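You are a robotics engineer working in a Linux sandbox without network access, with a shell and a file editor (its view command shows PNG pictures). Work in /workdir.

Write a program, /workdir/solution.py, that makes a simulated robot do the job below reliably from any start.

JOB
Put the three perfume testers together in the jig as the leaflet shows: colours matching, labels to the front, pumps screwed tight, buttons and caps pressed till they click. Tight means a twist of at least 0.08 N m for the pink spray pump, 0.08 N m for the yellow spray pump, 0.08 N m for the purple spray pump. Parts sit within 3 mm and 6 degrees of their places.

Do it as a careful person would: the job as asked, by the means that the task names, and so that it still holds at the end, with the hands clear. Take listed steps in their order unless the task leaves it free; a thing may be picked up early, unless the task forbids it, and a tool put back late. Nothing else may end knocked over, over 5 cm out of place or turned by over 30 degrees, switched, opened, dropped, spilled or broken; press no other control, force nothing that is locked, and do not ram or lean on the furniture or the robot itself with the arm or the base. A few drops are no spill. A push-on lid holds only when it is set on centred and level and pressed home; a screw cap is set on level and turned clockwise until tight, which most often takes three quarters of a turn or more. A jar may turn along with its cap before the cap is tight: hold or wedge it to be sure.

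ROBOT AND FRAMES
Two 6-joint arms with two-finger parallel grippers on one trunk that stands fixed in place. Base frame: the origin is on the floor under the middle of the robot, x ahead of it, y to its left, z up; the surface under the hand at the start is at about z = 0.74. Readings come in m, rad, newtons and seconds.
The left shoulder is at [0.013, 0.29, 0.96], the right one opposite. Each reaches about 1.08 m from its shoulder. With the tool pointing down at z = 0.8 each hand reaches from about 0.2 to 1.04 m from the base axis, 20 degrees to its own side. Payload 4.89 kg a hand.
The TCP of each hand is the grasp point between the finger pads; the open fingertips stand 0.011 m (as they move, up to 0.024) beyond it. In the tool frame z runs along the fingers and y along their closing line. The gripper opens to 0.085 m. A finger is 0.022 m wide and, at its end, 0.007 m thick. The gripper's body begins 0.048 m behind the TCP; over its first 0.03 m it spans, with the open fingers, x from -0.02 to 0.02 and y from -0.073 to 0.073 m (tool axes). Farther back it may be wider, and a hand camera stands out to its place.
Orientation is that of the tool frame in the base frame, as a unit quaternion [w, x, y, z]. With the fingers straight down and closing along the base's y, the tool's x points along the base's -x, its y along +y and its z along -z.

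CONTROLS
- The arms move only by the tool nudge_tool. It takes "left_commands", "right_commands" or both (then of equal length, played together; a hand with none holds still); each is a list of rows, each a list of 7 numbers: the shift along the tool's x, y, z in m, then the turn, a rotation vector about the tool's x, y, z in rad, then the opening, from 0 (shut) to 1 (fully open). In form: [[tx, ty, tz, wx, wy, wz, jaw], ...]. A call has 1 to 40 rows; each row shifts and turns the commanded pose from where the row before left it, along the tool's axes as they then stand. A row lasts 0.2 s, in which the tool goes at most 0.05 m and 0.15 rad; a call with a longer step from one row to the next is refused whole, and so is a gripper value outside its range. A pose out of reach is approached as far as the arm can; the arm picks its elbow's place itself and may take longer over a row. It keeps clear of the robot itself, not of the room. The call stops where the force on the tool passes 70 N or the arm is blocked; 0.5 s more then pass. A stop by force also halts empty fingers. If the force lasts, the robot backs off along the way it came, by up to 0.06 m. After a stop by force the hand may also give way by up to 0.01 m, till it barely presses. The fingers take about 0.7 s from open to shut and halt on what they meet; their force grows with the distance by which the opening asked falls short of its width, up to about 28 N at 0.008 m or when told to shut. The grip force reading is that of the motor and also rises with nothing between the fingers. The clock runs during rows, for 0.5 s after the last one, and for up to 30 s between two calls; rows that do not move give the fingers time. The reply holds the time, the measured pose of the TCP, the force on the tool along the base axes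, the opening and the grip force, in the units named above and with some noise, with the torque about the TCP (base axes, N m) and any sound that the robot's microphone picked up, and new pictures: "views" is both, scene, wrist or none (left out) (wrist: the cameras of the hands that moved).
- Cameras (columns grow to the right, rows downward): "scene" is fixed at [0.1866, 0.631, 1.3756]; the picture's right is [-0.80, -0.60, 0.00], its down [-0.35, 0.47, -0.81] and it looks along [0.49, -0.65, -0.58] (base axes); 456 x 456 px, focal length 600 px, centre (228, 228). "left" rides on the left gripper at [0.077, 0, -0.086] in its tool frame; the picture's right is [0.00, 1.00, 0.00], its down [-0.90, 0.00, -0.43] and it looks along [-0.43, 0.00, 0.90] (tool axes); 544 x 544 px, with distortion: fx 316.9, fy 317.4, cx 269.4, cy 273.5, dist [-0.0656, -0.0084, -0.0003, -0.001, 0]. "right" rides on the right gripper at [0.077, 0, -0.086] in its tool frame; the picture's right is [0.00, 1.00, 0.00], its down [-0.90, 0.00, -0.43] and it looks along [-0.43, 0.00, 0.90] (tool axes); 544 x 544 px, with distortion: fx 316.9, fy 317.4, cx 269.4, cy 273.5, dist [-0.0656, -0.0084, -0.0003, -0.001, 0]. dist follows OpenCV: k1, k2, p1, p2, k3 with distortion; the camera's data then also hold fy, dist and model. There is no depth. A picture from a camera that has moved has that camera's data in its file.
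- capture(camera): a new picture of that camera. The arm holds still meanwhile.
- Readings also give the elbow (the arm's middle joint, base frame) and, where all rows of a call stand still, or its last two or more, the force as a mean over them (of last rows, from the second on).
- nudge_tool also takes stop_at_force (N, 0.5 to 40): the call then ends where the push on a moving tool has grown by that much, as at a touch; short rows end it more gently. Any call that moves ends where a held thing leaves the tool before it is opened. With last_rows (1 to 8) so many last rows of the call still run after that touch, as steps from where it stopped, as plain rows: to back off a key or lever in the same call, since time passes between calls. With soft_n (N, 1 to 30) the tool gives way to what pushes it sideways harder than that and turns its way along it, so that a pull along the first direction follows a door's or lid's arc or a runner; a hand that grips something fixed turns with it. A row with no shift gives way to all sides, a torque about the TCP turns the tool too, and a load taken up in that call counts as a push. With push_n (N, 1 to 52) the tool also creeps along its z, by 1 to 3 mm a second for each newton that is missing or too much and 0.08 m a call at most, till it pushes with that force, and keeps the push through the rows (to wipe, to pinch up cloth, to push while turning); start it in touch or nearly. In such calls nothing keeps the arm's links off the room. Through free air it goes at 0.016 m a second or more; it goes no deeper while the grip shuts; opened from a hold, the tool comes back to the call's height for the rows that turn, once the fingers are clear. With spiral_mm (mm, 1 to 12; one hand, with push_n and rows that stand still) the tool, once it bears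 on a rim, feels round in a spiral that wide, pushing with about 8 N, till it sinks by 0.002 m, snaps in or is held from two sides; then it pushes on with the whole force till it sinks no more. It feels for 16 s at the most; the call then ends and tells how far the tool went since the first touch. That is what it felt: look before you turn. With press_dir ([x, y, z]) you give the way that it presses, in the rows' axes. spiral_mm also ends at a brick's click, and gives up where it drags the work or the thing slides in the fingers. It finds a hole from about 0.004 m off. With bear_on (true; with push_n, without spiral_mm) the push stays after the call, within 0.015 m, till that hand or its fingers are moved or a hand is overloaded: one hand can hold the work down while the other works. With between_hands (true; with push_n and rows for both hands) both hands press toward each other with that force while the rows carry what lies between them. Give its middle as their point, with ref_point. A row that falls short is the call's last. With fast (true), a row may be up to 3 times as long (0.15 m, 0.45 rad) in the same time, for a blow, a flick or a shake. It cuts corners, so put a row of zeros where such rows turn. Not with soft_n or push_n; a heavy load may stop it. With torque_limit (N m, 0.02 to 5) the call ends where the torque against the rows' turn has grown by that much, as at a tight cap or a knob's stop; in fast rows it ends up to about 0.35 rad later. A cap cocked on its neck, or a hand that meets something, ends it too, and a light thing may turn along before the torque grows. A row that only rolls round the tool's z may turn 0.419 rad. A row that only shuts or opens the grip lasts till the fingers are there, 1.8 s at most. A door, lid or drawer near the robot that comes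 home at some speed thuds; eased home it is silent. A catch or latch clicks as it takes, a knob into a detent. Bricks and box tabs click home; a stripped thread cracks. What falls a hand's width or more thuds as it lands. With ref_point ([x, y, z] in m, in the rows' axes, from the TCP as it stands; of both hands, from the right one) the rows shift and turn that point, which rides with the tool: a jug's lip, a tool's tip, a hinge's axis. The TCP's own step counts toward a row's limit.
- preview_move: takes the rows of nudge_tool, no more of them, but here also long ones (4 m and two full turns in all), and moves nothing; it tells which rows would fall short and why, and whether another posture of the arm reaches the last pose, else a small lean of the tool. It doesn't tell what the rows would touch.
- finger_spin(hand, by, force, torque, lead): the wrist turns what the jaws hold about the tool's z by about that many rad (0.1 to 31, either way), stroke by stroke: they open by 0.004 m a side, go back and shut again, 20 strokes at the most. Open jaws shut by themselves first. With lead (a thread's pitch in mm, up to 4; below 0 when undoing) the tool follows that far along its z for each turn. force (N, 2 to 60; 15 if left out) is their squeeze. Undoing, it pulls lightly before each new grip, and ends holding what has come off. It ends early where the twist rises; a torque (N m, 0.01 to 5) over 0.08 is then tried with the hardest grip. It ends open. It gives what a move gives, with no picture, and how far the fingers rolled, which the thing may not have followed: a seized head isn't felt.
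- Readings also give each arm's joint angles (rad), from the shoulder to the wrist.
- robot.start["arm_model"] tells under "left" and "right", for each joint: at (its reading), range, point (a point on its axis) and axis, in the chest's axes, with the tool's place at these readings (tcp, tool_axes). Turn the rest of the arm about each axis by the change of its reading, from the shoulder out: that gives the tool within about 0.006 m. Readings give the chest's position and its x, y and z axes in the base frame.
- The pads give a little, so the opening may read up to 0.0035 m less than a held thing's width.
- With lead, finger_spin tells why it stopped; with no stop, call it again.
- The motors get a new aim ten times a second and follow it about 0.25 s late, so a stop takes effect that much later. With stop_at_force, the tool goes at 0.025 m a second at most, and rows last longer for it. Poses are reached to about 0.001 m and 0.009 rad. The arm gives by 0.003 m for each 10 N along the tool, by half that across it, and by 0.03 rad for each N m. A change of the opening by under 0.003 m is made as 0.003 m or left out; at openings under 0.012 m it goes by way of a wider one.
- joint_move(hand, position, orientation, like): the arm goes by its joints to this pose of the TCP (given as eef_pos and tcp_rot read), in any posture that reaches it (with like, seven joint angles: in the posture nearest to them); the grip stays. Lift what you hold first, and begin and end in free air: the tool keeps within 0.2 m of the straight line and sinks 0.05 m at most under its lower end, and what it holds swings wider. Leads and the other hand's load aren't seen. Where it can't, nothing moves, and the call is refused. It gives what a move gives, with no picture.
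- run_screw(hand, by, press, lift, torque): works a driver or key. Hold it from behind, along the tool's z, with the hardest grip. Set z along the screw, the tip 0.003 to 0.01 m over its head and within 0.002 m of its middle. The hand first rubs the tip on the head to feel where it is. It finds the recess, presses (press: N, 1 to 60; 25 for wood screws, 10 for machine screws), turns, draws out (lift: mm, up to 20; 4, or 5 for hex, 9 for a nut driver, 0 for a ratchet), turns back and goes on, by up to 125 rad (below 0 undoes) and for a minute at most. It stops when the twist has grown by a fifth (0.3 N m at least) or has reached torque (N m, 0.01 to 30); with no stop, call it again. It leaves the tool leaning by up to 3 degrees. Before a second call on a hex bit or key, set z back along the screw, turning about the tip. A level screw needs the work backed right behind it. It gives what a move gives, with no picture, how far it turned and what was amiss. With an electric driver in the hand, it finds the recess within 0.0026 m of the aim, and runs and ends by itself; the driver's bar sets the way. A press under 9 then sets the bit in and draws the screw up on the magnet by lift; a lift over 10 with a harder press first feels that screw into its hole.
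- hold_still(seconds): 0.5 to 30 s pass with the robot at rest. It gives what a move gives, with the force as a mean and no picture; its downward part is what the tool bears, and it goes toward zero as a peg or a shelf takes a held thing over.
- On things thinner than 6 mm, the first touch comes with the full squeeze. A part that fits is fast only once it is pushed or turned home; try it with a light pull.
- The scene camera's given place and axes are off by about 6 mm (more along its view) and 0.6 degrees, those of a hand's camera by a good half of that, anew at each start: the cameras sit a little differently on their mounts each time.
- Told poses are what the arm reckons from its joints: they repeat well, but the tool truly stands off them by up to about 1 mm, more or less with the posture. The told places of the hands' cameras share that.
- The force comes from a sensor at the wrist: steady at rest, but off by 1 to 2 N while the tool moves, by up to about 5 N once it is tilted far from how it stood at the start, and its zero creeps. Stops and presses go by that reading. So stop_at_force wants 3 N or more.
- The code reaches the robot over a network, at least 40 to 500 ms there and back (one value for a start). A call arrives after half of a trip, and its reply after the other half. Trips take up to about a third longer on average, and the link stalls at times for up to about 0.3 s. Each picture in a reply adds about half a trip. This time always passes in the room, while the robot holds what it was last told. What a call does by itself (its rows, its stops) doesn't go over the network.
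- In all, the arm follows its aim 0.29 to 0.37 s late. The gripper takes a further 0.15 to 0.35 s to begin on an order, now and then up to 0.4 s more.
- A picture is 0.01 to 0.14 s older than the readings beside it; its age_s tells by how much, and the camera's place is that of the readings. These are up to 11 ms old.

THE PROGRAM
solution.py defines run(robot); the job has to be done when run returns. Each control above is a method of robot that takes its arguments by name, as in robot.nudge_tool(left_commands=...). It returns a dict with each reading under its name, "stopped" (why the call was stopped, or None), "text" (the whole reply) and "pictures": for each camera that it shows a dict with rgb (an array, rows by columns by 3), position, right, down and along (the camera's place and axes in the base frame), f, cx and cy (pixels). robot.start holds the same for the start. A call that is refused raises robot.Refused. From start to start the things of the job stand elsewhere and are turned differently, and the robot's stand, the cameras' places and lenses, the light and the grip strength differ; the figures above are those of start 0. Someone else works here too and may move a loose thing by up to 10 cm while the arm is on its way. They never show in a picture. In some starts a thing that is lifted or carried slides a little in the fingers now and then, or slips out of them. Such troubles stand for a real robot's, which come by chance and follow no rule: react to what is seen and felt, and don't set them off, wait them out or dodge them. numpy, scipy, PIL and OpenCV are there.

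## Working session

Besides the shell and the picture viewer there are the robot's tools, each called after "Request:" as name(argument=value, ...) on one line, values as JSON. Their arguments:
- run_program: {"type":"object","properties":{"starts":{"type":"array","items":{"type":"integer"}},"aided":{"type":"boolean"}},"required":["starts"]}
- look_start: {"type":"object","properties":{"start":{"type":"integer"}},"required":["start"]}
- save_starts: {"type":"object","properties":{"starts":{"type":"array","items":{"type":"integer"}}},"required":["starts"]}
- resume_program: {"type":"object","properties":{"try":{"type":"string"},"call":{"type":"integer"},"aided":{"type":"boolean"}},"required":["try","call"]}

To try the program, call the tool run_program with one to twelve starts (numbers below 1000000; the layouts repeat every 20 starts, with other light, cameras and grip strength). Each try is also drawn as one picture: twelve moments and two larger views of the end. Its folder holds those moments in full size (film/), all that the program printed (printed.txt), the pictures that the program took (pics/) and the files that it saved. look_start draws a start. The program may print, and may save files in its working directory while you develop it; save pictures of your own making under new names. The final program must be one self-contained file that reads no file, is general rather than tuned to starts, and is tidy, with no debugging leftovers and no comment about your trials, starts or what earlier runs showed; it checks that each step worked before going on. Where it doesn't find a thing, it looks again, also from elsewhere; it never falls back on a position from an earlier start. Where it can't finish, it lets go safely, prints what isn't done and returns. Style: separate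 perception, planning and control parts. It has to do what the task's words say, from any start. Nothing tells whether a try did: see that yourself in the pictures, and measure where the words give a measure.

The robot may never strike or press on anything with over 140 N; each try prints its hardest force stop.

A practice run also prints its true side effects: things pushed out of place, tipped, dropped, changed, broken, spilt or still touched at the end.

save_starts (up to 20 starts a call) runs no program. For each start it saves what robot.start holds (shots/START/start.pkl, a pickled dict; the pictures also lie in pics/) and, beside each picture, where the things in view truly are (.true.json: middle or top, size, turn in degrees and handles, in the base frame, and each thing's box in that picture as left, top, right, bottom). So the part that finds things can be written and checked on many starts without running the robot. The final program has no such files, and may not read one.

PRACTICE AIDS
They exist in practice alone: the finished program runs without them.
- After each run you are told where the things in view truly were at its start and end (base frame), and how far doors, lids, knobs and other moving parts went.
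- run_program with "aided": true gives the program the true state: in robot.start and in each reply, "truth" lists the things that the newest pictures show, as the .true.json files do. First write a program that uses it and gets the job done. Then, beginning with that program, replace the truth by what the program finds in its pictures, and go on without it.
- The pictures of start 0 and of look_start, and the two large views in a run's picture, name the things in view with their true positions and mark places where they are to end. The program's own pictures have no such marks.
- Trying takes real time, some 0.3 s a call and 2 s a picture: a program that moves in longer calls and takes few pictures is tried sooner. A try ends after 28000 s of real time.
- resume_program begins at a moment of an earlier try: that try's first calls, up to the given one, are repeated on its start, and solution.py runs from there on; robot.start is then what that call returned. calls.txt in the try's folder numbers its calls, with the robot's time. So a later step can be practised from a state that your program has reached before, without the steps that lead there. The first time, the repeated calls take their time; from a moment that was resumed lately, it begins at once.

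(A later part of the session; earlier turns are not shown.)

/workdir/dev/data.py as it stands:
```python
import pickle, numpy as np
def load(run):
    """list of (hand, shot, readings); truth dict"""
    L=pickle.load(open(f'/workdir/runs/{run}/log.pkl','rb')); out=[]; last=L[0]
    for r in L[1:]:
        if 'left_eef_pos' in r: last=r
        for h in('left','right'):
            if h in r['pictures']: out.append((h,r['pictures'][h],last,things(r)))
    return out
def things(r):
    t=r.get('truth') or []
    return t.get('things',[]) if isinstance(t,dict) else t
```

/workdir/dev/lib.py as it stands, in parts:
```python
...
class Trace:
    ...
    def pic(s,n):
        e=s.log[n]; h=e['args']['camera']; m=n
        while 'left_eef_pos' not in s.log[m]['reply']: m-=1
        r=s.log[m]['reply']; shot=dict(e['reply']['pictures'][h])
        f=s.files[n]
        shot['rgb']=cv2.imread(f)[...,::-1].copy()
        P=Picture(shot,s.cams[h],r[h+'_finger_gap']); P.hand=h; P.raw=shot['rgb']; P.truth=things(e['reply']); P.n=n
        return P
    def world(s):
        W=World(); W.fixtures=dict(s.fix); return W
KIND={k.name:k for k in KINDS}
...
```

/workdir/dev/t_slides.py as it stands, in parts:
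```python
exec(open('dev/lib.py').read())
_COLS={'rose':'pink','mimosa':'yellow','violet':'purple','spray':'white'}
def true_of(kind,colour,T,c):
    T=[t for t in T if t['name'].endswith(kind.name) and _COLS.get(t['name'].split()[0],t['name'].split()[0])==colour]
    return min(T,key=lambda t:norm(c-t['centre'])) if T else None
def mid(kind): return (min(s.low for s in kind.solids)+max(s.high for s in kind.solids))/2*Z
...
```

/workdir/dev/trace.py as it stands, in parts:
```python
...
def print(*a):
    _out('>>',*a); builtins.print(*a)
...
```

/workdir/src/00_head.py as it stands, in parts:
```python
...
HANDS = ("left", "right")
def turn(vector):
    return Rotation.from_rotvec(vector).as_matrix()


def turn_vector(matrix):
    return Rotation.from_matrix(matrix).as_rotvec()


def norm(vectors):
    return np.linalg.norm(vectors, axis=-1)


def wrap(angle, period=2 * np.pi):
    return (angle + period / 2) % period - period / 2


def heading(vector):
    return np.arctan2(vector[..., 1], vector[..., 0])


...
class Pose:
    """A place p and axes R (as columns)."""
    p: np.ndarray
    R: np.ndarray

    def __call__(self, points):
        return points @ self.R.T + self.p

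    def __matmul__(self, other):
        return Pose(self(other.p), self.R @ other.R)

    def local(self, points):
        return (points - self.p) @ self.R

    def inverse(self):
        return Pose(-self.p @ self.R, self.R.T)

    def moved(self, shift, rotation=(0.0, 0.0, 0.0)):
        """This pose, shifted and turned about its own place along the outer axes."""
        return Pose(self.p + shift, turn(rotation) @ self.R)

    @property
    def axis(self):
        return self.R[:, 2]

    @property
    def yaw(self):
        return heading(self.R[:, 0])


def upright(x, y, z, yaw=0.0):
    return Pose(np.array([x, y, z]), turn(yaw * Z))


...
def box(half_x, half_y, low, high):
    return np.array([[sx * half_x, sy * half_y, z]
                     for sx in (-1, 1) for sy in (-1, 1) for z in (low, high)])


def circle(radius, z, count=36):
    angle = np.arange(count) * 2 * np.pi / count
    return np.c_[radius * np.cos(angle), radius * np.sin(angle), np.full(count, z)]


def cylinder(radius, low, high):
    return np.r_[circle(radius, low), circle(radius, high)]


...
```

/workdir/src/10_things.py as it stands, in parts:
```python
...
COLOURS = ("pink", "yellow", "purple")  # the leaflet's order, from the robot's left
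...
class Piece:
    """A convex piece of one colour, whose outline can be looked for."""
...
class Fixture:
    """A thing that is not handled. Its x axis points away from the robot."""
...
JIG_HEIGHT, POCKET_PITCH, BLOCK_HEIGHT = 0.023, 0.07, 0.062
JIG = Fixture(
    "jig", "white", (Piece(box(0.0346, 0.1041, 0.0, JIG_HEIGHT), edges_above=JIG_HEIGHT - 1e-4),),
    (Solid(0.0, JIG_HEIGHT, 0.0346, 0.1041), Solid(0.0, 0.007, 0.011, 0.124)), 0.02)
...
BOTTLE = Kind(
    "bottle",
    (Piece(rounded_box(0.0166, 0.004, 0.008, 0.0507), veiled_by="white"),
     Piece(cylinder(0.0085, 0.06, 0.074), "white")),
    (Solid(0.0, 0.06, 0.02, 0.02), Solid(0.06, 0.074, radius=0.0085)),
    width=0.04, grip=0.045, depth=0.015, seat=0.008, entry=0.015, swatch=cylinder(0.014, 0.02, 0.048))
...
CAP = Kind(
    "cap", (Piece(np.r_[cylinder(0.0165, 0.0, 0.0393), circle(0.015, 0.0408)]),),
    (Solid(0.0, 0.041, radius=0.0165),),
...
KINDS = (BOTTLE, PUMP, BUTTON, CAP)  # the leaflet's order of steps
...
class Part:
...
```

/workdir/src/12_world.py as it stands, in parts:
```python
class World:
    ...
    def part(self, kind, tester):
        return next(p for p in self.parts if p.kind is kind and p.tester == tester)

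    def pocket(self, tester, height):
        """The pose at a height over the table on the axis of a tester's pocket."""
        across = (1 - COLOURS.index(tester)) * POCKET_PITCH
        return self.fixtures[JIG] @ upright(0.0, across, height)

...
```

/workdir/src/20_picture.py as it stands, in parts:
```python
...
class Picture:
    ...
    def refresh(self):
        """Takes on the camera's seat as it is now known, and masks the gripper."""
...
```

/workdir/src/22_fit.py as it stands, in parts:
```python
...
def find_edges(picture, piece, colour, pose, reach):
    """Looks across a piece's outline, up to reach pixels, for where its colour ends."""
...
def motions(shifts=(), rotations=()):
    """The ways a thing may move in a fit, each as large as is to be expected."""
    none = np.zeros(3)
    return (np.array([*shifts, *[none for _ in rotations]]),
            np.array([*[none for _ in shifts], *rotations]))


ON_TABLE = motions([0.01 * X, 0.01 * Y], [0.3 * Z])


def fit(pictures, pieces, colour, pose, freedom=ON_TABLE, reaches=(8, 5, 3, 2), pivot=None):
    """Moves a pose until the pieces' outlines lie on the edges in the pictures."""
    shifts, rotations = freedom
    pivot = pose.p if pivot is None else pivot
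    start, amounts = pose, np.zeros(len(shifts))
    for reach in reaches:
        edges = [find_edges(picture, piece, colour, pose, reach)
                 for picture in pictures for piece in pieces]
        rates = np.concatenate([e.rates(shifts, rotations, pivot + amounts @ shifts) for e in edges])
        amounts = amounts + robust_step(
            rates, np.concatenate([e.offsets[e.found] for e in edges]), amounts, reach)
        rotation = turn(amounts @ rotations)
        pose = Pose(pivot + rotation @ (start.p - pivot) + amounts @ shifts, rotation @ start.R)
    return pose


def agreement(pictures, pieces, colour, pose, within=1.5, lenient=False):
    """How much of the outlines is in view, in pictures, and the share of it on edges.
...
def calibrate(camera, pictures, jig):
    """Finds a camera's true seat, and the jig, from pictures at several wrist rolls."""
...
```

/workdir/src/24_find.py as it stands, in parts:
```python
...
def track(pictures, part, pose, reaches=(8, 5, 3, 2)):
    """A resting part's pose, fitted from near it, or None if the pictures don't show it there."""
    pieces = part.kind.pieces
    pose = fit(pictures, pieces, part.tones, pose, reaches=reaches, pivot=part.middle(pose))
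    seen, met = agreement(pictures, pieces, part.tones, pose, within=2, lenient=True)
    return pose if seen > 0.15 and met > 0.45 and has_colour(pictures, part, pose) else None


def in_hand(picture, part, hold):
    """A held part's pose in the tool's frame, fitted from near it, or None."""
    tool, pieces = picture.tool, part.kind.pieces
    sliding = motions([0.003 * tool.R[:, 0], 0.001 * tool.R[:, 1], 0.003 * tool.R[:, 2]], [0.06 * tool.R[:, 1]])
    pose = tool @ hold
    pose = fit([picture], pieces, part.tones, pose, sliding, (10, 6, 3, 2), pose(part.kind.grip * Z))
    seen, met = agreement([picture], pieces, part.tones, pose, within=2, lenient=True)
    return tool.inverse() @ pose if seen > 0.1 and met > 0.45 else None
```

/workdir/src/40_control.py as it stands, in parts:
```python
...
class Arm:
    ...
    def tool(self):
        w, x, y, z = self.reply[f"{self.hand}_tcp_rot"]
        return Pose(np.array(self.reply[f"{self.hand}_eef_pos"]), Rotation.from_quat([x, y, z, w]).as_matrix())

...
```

View /workdir/v/m.png

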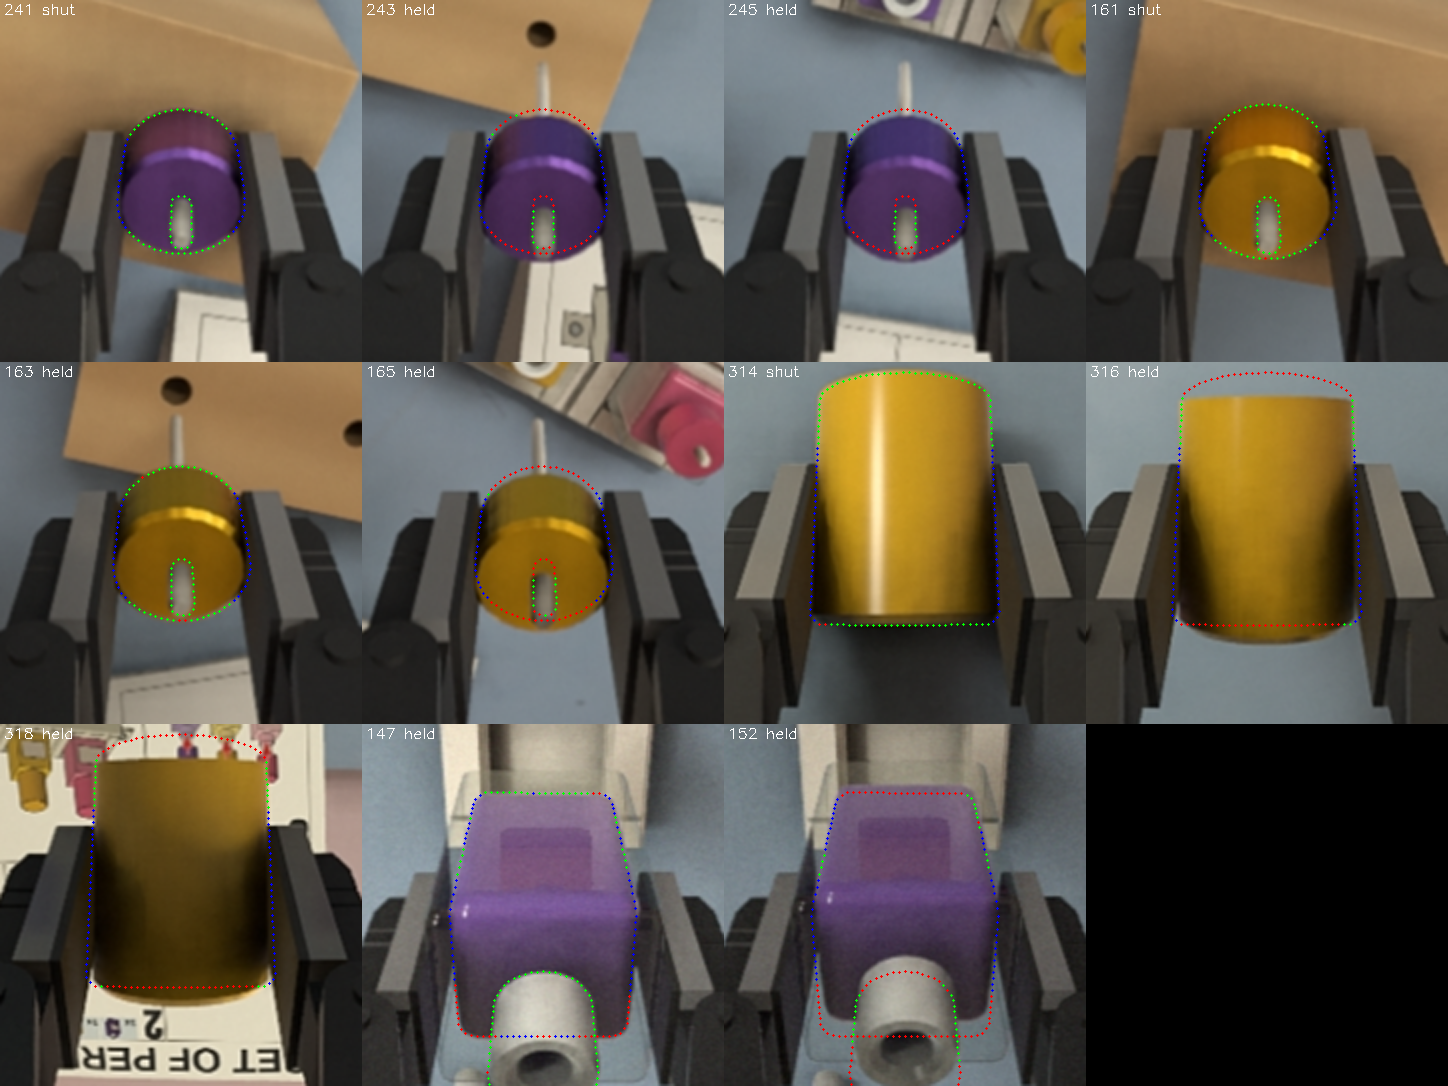

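```bash
cd /workdir && python3 - <<'EOF'
s=open('src/24_find.py').read()
a=s.index('def in_hand')
s=s[:a]+'''def in_hand(picture, part, hold):
    """A held part's pose in the tool's frame, where it may have slid or swung on the pads."""
    pieces, pose = part.kind.pieces, picture.tool @ hold
    x, y, z = picture.tool.R.T
    pads = pose(part.kind.grip * Z)

    def score(candidate):
        seen, met = agreement([picture], pieces, part.tones, candidate, within=1.3, lenient=True)
        return met * seen / (seen + 0.05)

    steady = fit([picture], pieces, part.tones, pose, motions([0.001 * y]), (3, 2))
    sliding = motions([0.0015 * x, 0.001 * y, 0.004 * z], [0.1 * y])
    starts = [steady.moved(shift * z) for shift in (0.0, -0.004, 0.004)]
    starts += [steady.turned_about(pads, swing * y) for swing in (-0.3, -0.15, 0.15, 0.3)]
    slid = max((fit([picture], pieces, part.tones, start, sliding, (6, 3, 2), pads) for start in starts),
               key=score)
    return picture.tool.inverse() @ (slid if score(slid) > score(steady) + 0.2 else steady)


def seat_seen(picture, part, world):
    """Where a part has to go, going by what it is to sit on, as this picture shows that."""
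    seat = world.pocket(part.tester, part.kind.seat)
    if part.kind is BOTTLE:
        jig = world.fixtures[JIG]
        seen = fit([picture], JIG.pieces, JIG.colour, jig, SLIGHTLY, (5, 3, 2)) @ jig.inverse() @ seat
    else:
        base = world.part(KINDS[KINDS.index(part.kind) - 1], part.tester)
        seen = track([picture], base, base.pose, (5, 3, 2))
    if seen is None or norm((seen.p - seat.p)[:2]) > 0.004:
        return seat
    return upright(*seen.p[:2], seat.p[2], seat.yaw)
'''
open('src/24_find.py','w').write(s)
def sub(f,a,b,c=1):
    s=open(f).read(); assert a in s,(f,a); open(f,'w').write(s.replace(a,b) if c==0 else s.replace(a,b,c))
sub('src/22_fit.py','''ON_TABLE = motions([0.01 * X, 0.01 * Y], [0.3 * Z])
''','''ON_TABLE = motions([0.01 * X, 0.01 * Y], [0.3 * Z])
SLIGHTLY = motions([0.001 * X, 0.001 * Y], [0.005 * Z])
''')
sub('src/00_head.py','''    @property
    def axis(self):''','''    def turned_about(self, pivot, rotation):
        return Pose(pivot + turn(rotation) @ (self.p - pivot), turn(rotation) @ self.R)

    @property
    def axis(self):''')
sub('src/22_fit.py','''        rotation = turn(amounts @ rotations)
        pose = Pose(pivot + rotation @ (start.p - pivot) + amounts @ shifts, rotation @ start.R)
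''','''        pose = start.turned_about(pivot, amounts @ rotations).moved(amounts @ shifts)
''')
EOF
cat > dev/t_rel.py <<'EOF'
exec(open('dev/lib.py').read())
from t_slides import true_of, mid
import collections
R=collections.defaultdict(list); V='-v' in sys.argv
for run in [a for a in sys.argv[1:] if a!='-v']:
    T=Trace(run); W=T.world(); jig=W.fixtures[JIG].p; truejig=np.round(jig/0.05)*0.05
    for p in W.parts: p.pose=W.pocket(p.tester,p.kind.seat)
    for n in T.notes:
        if n[1] not in('shut','held'): continue
        kind=KIND[n[2]]; part=W.part(kind,n[3])
        if n[1]=='shut': hold=kin=Pose(*n[5][0]); continue
        P=T.pic(n[0]); old=hold; hold=in_hand(P,part,hold)
        pose=P.tool@hold; c=pose(mid(kind)); t=true_of(kind,part.colour,P.truth,c)
        if t is None: continue
        if norm((hold.p-old.p)[[0,2]])>1e-5: print('   slide',run,n[0],n[2],n[3],((hold.p-old.p)*1000).round(1),round(np.degrees(np.arctan2(hold.axis[0],-hold.axis[2])-np.arctan2(old.axis[0],-old.axis[2])),1),'err was',(((P.tool@old)(mid(kind))-t['centre'])*1000).round(1),'now',((c-t['centre'])*1000).round(1),'tilt',round(np.degrees(np.arccos(pose.axis[2]))),t['tilt'])
        nom=W.pocket(part.tester,kind.seat)
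        if norm((c-nom.p)[:2])>0.02: continue
        seat=seat_seen(P,part,W)
        if kind is BOTTLE: tt=truejig+[0,(1-COLOURS.index(part.tester))*0.07,0]
        else:
            b=true_of(BOTTLE,part.tester,P.truth,nom.p)
            if b is None: continue
            tt=np.array(b['centre'])
        yaw=heading(P.tool.R[:,1])-np.pi/2; Rz=turn(yaw*Z)
        f=lambda s,h:((((P.tool@h)(mid(kind))-t['centre'])-(s.p-tt))@Rz)[:2]*1000
        tilted=P.tool.R[2,2]>-0.95
        if t['tilt']>3: continue
        row=np.r_[f(seat,hold),f(nom,kin),f(seat,kin),np.allclose(seat.p,nom.p)]
        R[n[2],'tilted' if tilted else 'vert'].append(row)
        if V or norm(row[:2])>1.6: print(run,n[0],n[2],n[3],tilted,row.round(1))
for k in sorted(R): print(k,len(R[k]),'new | nominal | sight+kin: mean',np.mean(R[k],0).round(2),'sd',np.std(R[k],0).round(2))
EOF
time python3 dev/t_rel.py $(cd runs; ls -d 011_*)
```

```text
   slide 011_start10 102 bottle pink [-1.2 -0.   2.8] 0.6 err was [0.4 0.  2.3] now [ 1.2  0.  -0.5] tilt 0 0
011_start10 102 bottle pink False [ 1.5 -1.   0.9 -0.7  0.7 -0.9  0. ]
   slide 011_start10 126 bottle yellow [-1.2  0.5  0.1] 0.4 err was [-0.7  0.2 -0.3] now [ 0.2 -0.4 -0.5] tilt 0 0
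   slide 011_start10 146 bottle purple [0.3 0.5 0.9] 0.4 err was [-0.4  2.6 -0.4] now [-0.8  1.7 -1.1] tilt 0 0
   slide 011_start10 306 cap pink [1.3 0.6 0.7] 2.2 err was [-2.5  3.5 -1.6] now [-2.1  2.  -0.4] tilt 88 90
   slide 011_start10 332 cap yellow [0.9 0.5 0.9] -1.0 err was [-0.4  2.5 -0.9] now [-1.1  1.3 -1.2] tilt 91 90
   slide 011_start10 363 cap purple [0.2 0.6 1.9] -3.7 err was [ 0.4  1.1 -0.1] now [-1.3  0.7 -2.5] tilt 94 90
011_start10 365 cap purple True [ 2.4  0.2 -0.7 -0.2  0.  -0.4  0. ]
011_start10 371 cap purple True [ 2.4 -0.2 -0.6 -0.6  0.1 -0.7  0. ]
   slide 011_start11 89 bottle yellow [-0.6 -0.1  3.7] 0.1 err was [-1.   1.1  3.1] now [-0.9  1.6 -0.6] tilt 0 0
   slide 011_start11 152 bottle purple [0.1 0.  5.1] -0.9 err was [1.2 0.2 4.6] now [ 1.3 -0.3 -0.5] tilt 1 1
   slide 011_start11 243 pump purple [ 0.   0.1 -2.3] -1.0 err was [ 0.1  1.2 -2.9] now [-0.2  1.3 -0.6] tilt 1 0
   slide 011_start11 372 cap yellow [-0.   0.1  1.3] 0.4 err was [-2.1  0.9  0. ] now [-1.2  0.8 -0.7] tilt 89 90
   slide 011_start12 165 pump yellow [ 0.3 -0.  -2.6] -4.2 err was [ 0.7 -0.1 -2.9] now [-0.3 -0.7 -0.2] tilt 4 0
   slide 011_start12 316 cap yellow [ 1.  -0.  -1.8] -14.7 err was [-0.4 -1.8  2.3] now [-0.4 -1.7 -0.9] tilt 105 105
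011_start2 61 bottle pink False [2.5 0.5 2.5 0.8 2.5 0.3 0. ]
011_start2 66 bottle pink False [1.9 0.4 1.9 0.7 1.9 0.2 0. ]
   slide 011_start3 61 bottle pink [-1.   0.   0.3] 0.2 err was [ 1.7  1.3 -0.6] now [ 2.   2.1 -0.9] tilt 0 1
   slide 011_start3 81 bottle yellow [-0.4 -0.1 -1. ] 0.5 err was [ 0.3  0.  -0.3] now [ 0.4 -0.   0.7] tilt 1 0
   slide 011_start3 269 cap pink [0.4 0.2 1. ] -1.0 err was [ 3.2  0.1 -0.9] now [ 2.3  0.5 -1.7] tilt 91 90
   slide 011_start3 299 cap yellow [-0.6 -0.   1.9] -0.3 err was [0.3 3.5 0. ] now [ 0.7  2.6 -1.8] tilt 90 90
   slide 011_start3 338 cap purple [0.3 0.3 0.9] 0.2 err was [ 3.1  2.  -0.1] now [ 2.3  1.9 -0.6] tilt 90 90
   slide 011_start4 64 bottle pink [-0.1  0.1  3. ] 0.3 err was [-0.2 -1.   2.9] now [-0.1 -0.8 -0.1] tilt 1 0
   slide 011_start4 84 bottle yellow [ 0.1 -0.1 -1.8] 1.4 err was [ 0.2 -0.5  0.4] now [0.1 1.3 2. ] tilt 1 0
   slide 011_start5 90 bottle yellow [-0.8  0.1 -0.2] 0.2 err was [-0.2 -0.4  0.5] now [ 0.3 -0.   0.9] tilt 0 0
   slide 011_start5 114 bottle purple [-0.9  0.   0.4] -0.1 err was [-0.5 -0.  -0.4] now [ 0.5  0.  -0.9] tilt 0 0
011_start5 116 bottle purple False [ 1.7  0.2  1.1 -0.5  0.7  0.1  0. ]
   slide 011_start5 225 button yellow [-1.  -0.3  1.5] 1.6 err was [ 0.7 -0.1 -0.1] now [ 1.5 -0.4 -1.6] tilt 2 0
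   slide 011_start5 299 cap yellow [0.2 0.1 1.7] -2.3 err was [ 1.4  1.2 -0.7] now [ 0.3  0.4 -2.6] tilt 92 90
011_start5 301 cap yellow True [ 1.6 -0.6 -1.4 -0.4 -0.2 -0.6  0. ]
   slide 011_start5 323 cap purple [0.1 0.1 2.7] -1.4 err was [ 1.5  0.6 -1. ] now [-0.4  0.1 -3.4] tilt 91 90
011_start5 325 cap purple True [ 1.9  0.1 -1.2  0.3 -0.5  0.   0. ]
011_start6 61 bottle pink False [ 1.1 -1.2  1.2 -1.6  1.1 -1.   0. ]
   slide 011_start6 287 cap yellow [ 0.1 -0.2  1.8] -0.5 err was [ 0.8 -2.9 -0.2] now [ 0.5 -1.5 -1.6] tilt 91 90
   slide 011_start7 155 pump yellow [0.4 0.6 0.6] -1.3 err was [-0.3 -0.2 -0.4] now [-1.   0.4 -1. ] tilt 2 0
   slide 011_start7 263 cap pink [ 0.5 -0.1  1.1] 0.6 err was [-2.2 -1.9 -0.2] now [-1.5 -1.1 -0.4] tilt 89 90
   slide 011_start7 295 cap yellow [-0.  -0.2  1.6] 1.1 err was [ 2.6 -1.6 -0.5] now [ 1.6 -1.  -1.3] tilt 89 90
   slide 011_start8 302 cap yellow [ 0.5 -0.2  2.2] -1.8 err was [-2.9 -0.1  0.3] now [-1.   0.1 -1.5] tilt 92 90
011_start8 304 cap yellow True [ 1.7  0.2 -1.1 -0.9 -0.2  0.4  0. ]
   slide 011_start9 63 bottle pink [0.2 0.  0.2] 0.2 err was [1.5 0.6 0.1] now [ 1.4  0.3 -0.1] tilt 0 1
   slide 011_start9 306 cap pink [-0.4 -0.  -0.3] -0.4 err was [ 1.8 -1.1 -0.3] now [ 2.  -0.7  0.2] tilt 89 90
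   slide 011_start9 324 cap pink [ 0.4 -0.3  1. ] -2.8 err was [-1.6 -0.4 -0.1] now [-0.6 -0.1 -1.5] tilt 93 90
011_start9 326 cap pink True [ 1.5  0.6 -0.7  2.2  0.1  0.9  0. ]
011_start9 357 cap yellow True [-1.7 -0.2 -0.3  0.4 -1.7  0.   0. ]
('bottle', 'tilted') 2 new | nominal | sight+kin: mean [-0.34 -0.25  1.18  0.09  0.97 -0.37  0.  ] sd [0.81 0.01 0.52 0.46 0.37 0.41 0.  ]
('bottle', 'vert') 48 new | nominal | sight+kin: mean [ 0.57  0.04  0.74 -0.04  0.48 -0.07  0.  ] sd [0.61 0.49 0.71 0.79 0.61 0.44 0.  ]
('button', 'vert') 31 new | nominal | sight+kin: mean [ 0.07 -0.08  0.32  0.04  0.04 -0.16  0.  ] sd [0.44 0.31 0.61 0.43 0.38 0.44 0.  ]
('cap', 'tilted') 29 new | nominal | sight+kin: mean [ 0.15  0.03 -0.5   0.07 -0.56  0.    0.  ] sd [1.17 0.35 0.62 0.66 0.87 0.44 0.  ]
('cap', 'vert') 9 new | nominal | sight+kin: mean [ 0.68 -0.07  1.48 -0.28  0.68  0.07  0.  ] sd [0.54 0.32 0.57 0.45 0.54 0.4  0.  ]
('pump', 'vert') 30 new | nominal | sight+kin: mean [ 0.26 -0.05  0.5   0.12  0.33 -0.18  0.  ] sd [0.36 0.47 0.54 0.54 0.38 0.57 0.  ]
real	0m13.396s
user	0m13.383s
sys	0m0.120s
```

```bash
cd /workdir && cat > dev/t_bias2.py <<'EOF'
exec(open('dev/lib.py').read())
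from t_slides import true_of, mid
import collections
runs=[f'011_start{s}' for s in (2,3,5,6,7,8,9,10,11,12)]
variants=eval(sys.argv[1])
RR=[collections.defaultdict(list) for v in variants]
J0=JIG
for run in runs:
    T=Trace(run); cal=[T.pic(n) for n in T.shots if n<=T.survey_n]
    notes=[(n,T.pic(n[0])) for n in T.notes if n[1]=='last' and n[5]]
    for v,R in zip(variants,RR):
        JIG=Fixture("jig","white",(Piece(box(v[0],v[1],0.0,v[2]),edges_above=v[2]-1e-4 if len(v)<4 else -1),),J0.solids,0.02)
        for h in HANDS:
            c=T.cams[h]; c.seat=Pose(np.zeros(3),np.eye(3)); c.calibrated=False; V=[p for p in cal if p.hand==h]; [p.refresh() for p in V]
            j=calibrate(c,V,T.fix[J0]); c.calibrated=True
            o=np.concatenate([(lambda e:e.offsets[e.found])(find_edges(p,JIG.pieces[0],'white',j,2)) for p in V])
            R['res',].append([np.median(abs(o)),np.median(o),*c.seat.p*1000,*turn_vector(c.seat.R)*1000])
        for n,P in notes:
            P.refresh(); kind=KIND[n[2]]; part=Part(kind,n[3]); pose=track([P],part,Pose(*n[5][0]))
            if pose is None: continue
            c=pose(mid(kind)); t=true_of(kind,part.colour,P.truth,c); d=(c-t['centre'])*1000; yaw=heading(P.tool.R[:,1])-np.pi/2
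            R[n[2],'tilted' if P.tool.R[2,2]>-0.95 else 'vert'].append((d@turn(yaw*Z))[:2])
for v,R in zip(variants,RR):
    print(v)
    for k in sorted(R): print('  ',k,len(R[k]),np.mean(R[k],0).round(2),np.std(R[k],0).round(2))
EOF
time python3 dev/t_bias2.py "[(.0346,.1041,.023),(.0341,.1041,.023),(.035,.1045,.023),(.0346,.1041,.022),(.0346,.1041,.024),(.0346,.1041,.023,1)]"
```

```text
Traceback (most recent call last):
  File "/workdir/dev/t_bias2.py", line 15, in <module>
    j=calibrate(c,V,T.fix[J0]); c.calibrated=True
                    ~~~~~^^^^
KeyError: Fixture(name='jig', colour='white', pieces=(Piece(vertices=array([[-0.0346, -0.1041,  0.    ],
       [-0.0346, -0.1041,  0.023 ],
       [-0.0346,  0.1041,  0.    ],
       [-0.0346,  0.1041,  0.023 ],
       [ 0.0346, -0.1041,  0.    ],
       [ 0.0346, -0.1041,  0.023 ],
       [ 0.0346,  0.1041,  0.    ],
       [ 0.0346,  0.1041,  0.023 ]]), colour='own', veiled_by=None, edges_above=0.0229),), solids=(Solid(low=0.0, high=0.023, half_x=0.0346, half_y=0.1041, radius=0.0, taper=0.0), Solid(low=0.0, high=0.007, half_x=0.011, half_y=0.124, radius=0.0, taper=0.0)), plan_height=0.02)

real	0m2.700s
user	0m2.636s
sys	0m0.239s
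```

```bash
cd /workdir && sed -i "s/    T=Trace(run); cal/    JIG=J0; T=Trace(run); cal/" dev/t_bias2.py && time python3 dev/t_bias2.py "[(.0346,.1041,.023),(.0341,.1041,.023),(.035,.1045,.023),(.0346,.1041,.022),(.0346,.1041,.024),(.0346,.1041,.023,1)]"
```

```text
(0.0346, 0.1041, 0.023)
   ('bottle', 'tilted') 1 [0.98 0.61] [0. 0.]
   ('bottle', 'vert') 33 [0.87 0.25] [0.85 0.65]
   ('button', 'vert') 30 [0.61 0.4 ] [0.61 0.65]
   ('cap', 'tilted') 21 [1.31 0.13] [0.93 0.65]
   ('cap', 'vert') 11 [ 1.28 -0.1 ] [0.87 0.65]
   ('pump', 'vert') 30 [0.2  0.48] [0.58 0.68]
   ('res',) 20 [ 0.17 -0.02  0.32  1.07  1.14 -0.95 -0.27 -1.04] [0.03 0.02 1.87 2.35 4.85 4.02 2.68 3.03]
(0.0341, 0.1041, 0.023)
   ('bottle', 'tilted') 1 [0.3 0.9] [0. 0.]
   ('bottle', 'vert') 33 [0.05 0.24] [0.83 0.65]
   ('button', 'vert') 30 [-0.19  0.14] [0.61 0.67]
   ('cap', 'tilted') 21 [0.72 0.13] [0.94 0.67]
   ('cap', 'vert') 11 [ 0.58 -0.08] [0.86 0.75]
   ('pump', 'vert') 30 [-0.58  0.23] [0.58 0.7 ]
   ('res',) 20 [ 0.18  0.04  0.18  0.37  1.55 -2.03  0.16 -1.01] [0.02 0.02 1.94 2.33 4.87 3.86 2.68 2.99]
(0.035, 0.1045, 0.023)
   ('bottle', 'tilted') 1 [1.74 0.48] [0. 0.]
   ('bottle', 'vert') 33 [1.64 0.23] [0.87 0.62]
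   ('button', 'vert') 30 [1.32 0.51] [0.61 0.62]
   ('cap', 'tilted') 21 [1.82 0.12] [0.92 0.63]
   ('cap', 'vert') 11 [ 1.73 -0.09] [0.86 0.66]
   ('pump', 'vert') 30 [0.91 0.56] [0.58 0.66]
   ('res',) 20 [ 0.19 -0.06  0.33  1.44 -0.04 -0.93 -0.32 -1.08] [0.03 0.03 1.93 2.37 4.84 4.04 3.05 2.99]
(0.0346, 0.1041, 0.022)
   ('bottle', 'tilted') 1 [0.2  0.64] [0. 0.]
   ('bottle', 'vert') 33 [0.1  0.24] [0.85 0.66]
   ('button', 'vert') 30 [-0.12  0.36] [0.61 0.66]
   ('cap', 'tilted') 21 [0.72 0.13] [0.93 0.65]
   ('cap', 'vert') 11 [ 0.61 -0.1 ] [0.86 0.64]
   ('pump', 'vert') 30 [-0.49  0.46] [0.57 0.69]
   ('res',) 20 [ 0.17 -0.02  0.32  0.64  2.04 -0.94 -0.27 -1.05] [0.04 0.02 1.87 2.35 4.85 4.02 2.67 3.03]
(0.0346, 0.1041, 0.024)
   ('bottle', 'tilted') 1 [1.76 0.63] [0. 0.]
   ('bottle', 'vert') 33 [1.66 0.26] [0.86 0.66]
   ('button', 'vert') 30 [1.32 0.45] [0.6  0.65]
   ('cap', 'tilted') 21 [1.87 0.13] [0.92 0.65]
   ('cap', 'vert') 11 [ 1.81 -0.08] [0.87 0.65]
   ('pump', 'vert') 30 [0.91 0.51] [0.58 0.68]
   ('res',) 20 [ 0.17 -0.02  0.32  1.5   0.24 -0.96 -0.27 -1.04] [0.04 0.02 1.87 2.35 4.85 4.02 2.67 3.03]
(0.0346, 0.1041, 0.023, 1)
   ('bottle', 'tilted') 1 [1.01 0.62] [0. 0.]
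   ('bottle', 'vert') 33 [0.97 0.33] [0.83 0.61]
   ('button', 'vert') 30 [0.67 0.33] [0.57 0.65]
   ('cap', 'tilted') 21 [1.38 0.22] [0.98 0.64]
   ('cap', 'vert') 11 [1.36 0.06] [0.86 0.67]
   ('pump', 'vert') 30 [0.25 0.41] [0.55 0.67]
   ('res',) 20 [ 0.25 -0.04  0.37  1.17  0.84 -0.18 -0.47 -1.  ] [0.02 0.04 1.96 2.37 4.78 3.97 2.81 2.98]
real	0m18.594s
user	0m18.485s
sys	0m0.244s
```

```bash
cd /workdir && python3 - <<'EOF'
def sub(f,a,b,c=1):
    s=open(f).read(); assert a in s,(f,a); open(f,'w').write(s.replace(a,b) if c==0 else s.replace(a,b,c))
sub('src/10_things.py','box(0.0346, 0.1041, 0.0, JIG_HEIGHT)','box(0.0342, 0.1041, 0.0, JIG_HEIGHT)')
sub('src/10_things.py','np.r_[cylinder(0.0165, 0.0, 0.0393), circle(0.015, 0.0408)]','np.r_[cylinder(0.0165, 0.0007, 0.04), circle(0.015, 0.0413)]')
sub('dev/lib.py','''    def world(s):''','''    def recal(s):
        cal=[s.pic(n) for n in s.shots if n<=s.survey_n]; js=[]
        for h in HANDS:
            c=s.cams[h]; c.seat=Pose(np.zeros(3),np.eye(3)); c.calibrated=False; V=[p for p in cal if p.hand==h]; [p.refresh() for p in V]
            js.append(calibrate(c,V,s.fix[JIG])); c.calibrated=True
        s.fix[JIG]=upright(*(js[0].p+js[1].p)/2,(js[0].yaw+js[1].yaw)/2); return s
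    def world(s):''')
EOF
cat > dev/t_yaw.py <<'EOF'
exec(open('dev/lib.py').read())
from t_slides import true_of, mid
import collections
R=collections.defaultdict(list)
for run in sys.argv[1:]:
    T=Trace(run).recal(); W=T.world(); row=[]
    for n in T.notes:
        if n[1] not in('hover','last','shut','held') or n[2]!='bottle': continue
        P=T.pic(n[0]); part=Part(BOTTLE,n[3]); pose=Pose(*n[5][0])
        if n[1] in('shut','held'): pose=P.tool@pose
        t=true_of(BOTTLE,n[3],P.truth,pose.p)
        f=fit([P],BOTTLE.pieces,part.tones,pose,reaches=(4,3,2))
        e=wrap(np.degrees(f.yaw)-t['yaw'],90); ty=wrap(np.degrees(heading(P.tool.R[:,1]))-t['yaw'],90)
        R[n[1]].append((e,ty)); row.append(f"{n[1][0]}{e:.1f}"+(f"({ty:.1f})" if n[1] in('shut','held') else ''))
        if n[1]=='held' and norm((pose.p-W.pocket(n[3],0).p)[:2])<0.02:
            j=fit([P],JIG.pieces,'white',W.fixtures[JIG],motions([0.001*X,0.001*Y],[0.02*Z]),(5,3,2)); R['jig'].append((np.degrees(j.yaw),0)); row.append(f"J{np.degrees(j.yaw):.1f} |")
    print(run,*row)
for k in R: print(k,len(R[k]),np.mean(R[k],0).round(2),np.std(R[k],0).round(2))
EOF
python3 dev/t_yaw.py $(cd runs; ls -d 011_*)
```

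```text
011_start1 h-1.1 h-0.9 l0.1 s0.7(0.5)
011_start10 h0.8 h1.0 l0.7 s0.7(0.8) h0.1(0.8) h-0.3(0.0) J-0.0 | h1.0(0.5) J-0.0 | h0.0(0.2) J-0.1 | h0.5(0.9) h1.0 h0.7 l1.1 s0.6(-0.4) h0.0(-0.4) h-2.8(0.3) J-0.1 | h-0.4 h-0.4 l-0.2 s0.3(-0.2) h-0.0(-0.2) h-0.2(-0.0) J-0.1 | h-0.6 h-0.4 l-0.4 s0.4(-0.2) h-0.2(-0.7) h0.6(0.1) J0.1 |
011_start11 h0.0 h-0.2 l0.5 s-0.2(-0.4) h-0.2(-0.3) h-0.1(-0.0) J0.0 | h0.1 h0.1 l0.6 s0.5(0.2) h-0.2(-0.3) h-0.7(0.4) J-0.0 | h2.1 h2.1 l1.1 s1.2(1.7) h-0.0(1.7) h0.7(1.1) J0.1 | h1.2(1.7) J-0.0 | h1.0(1.3) J-0.0 | h-0.2(0.8) h0.9 h0.3 l-0.4 s-0.9(0.1) h-0.5(0.1) h1.1(0.4) J-0.0 | h4.8(0.4) J0.0 | h4.5(0.3) J0.1 | h0.2(0.0) h0.7 h0.9 l1.0 s-0.3(0.5) h0.1(0.5) h0.4(0.2) J0.1 |
011_start12 h0.4 h0.2 l0.2 s1.0(0.2) h1.0(0.2) h0.5(0.0) J0.2 | h-0.0 h-0.1 l-0.0 s-0.4(-0.1) h-0.5(-0.1) h0.8(0.6) J0.0 | h1.4 h1.7 l1.1 s0.8(1.6) h-0.0(1.7) h0.0(1.5) J-0.1 | h0.4(1.0) J-0.2 |
011_start2 h-1.0 h-0.7 l-0.5 s-0.0(-0.6) h-0.2(-0.6) h1.0(-0.2) J-0.3 | h1.1(-0.3) J-0.4 | h0.1 h-0.1 l-0.4 s-0.2(-0.1) h-0.1(-0.1) h0.4(0.1) J-0.1 | h0.0(-0.8) J-0.2 | h-0.0 h0.3 l-0.3 s0.6(0.4) h1.2(0.4) h-0.4(-0.3) J-0.1 |
011_start3 h0.3 h0.5 l0.4 s0.5(0.3) h0.5(0.3) h0.1(0.2) J-0.1 | h-0.8 h-1.2 l-1.2 s-0.4(-1.6) h-0.5(-1.6) h0.4(-1.4) J-0.1 | h0.2 h1.3 l1.4 s2.2(1.3) h1.6(1.3) h0.5(0.9) J-0.1 |
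011_start4 h0.3 h0.7 l0.3 s-0.4(-0.3) h-0.3(-0.3) h1.2(0.2) J-0.1 | h-0.1 h0.1 l-0.2 s-0.0(0.2) h0.7(0.2) h-0.4(0.5) J-0.1 | h0.8 h1.2 l0.2 s0.5(1.3)
011_start5 h-0.6 h-0.8 l-0.2 s0.0(0.0) h0.3(0.1) h-0.1(-0.3) J-0.2 | h-0.3 h-0.1 l-0.5 s-0.5(-0.2) h-0.5(-0.2) h0.6(-0.0) J-0.0 | h0.4 h0.0 l1.1 s-0.2(0.4) h-0.3(0.4) h-0.2(-0.0) J-0.3 |
011_start6 h-0.6 h-0.5 l0.1 s-0.1(-0.1) h0.6(0.4) h0.4(0.4) J-0.1 | h-0.7 h-1.2 l-1.2 s-0.4(-1.2) h-0.3(-1.2) h0.4(-1.1) J0.0 | h1.1 h0.9 l-0.1 s0.5(0.8) h0.1(0.9) h1.3(0.8) J-0.1 |Traceback (most recent call last):
  File "/workdir/dev/t_yaw.py", line 9, in <module>
    P=T.pic(n[0]); part=Part(BOTTLE,n[3]); pose=Pose(*n[5][0])
                                                      ~~~~^^^
IndexError: list index out of range
```

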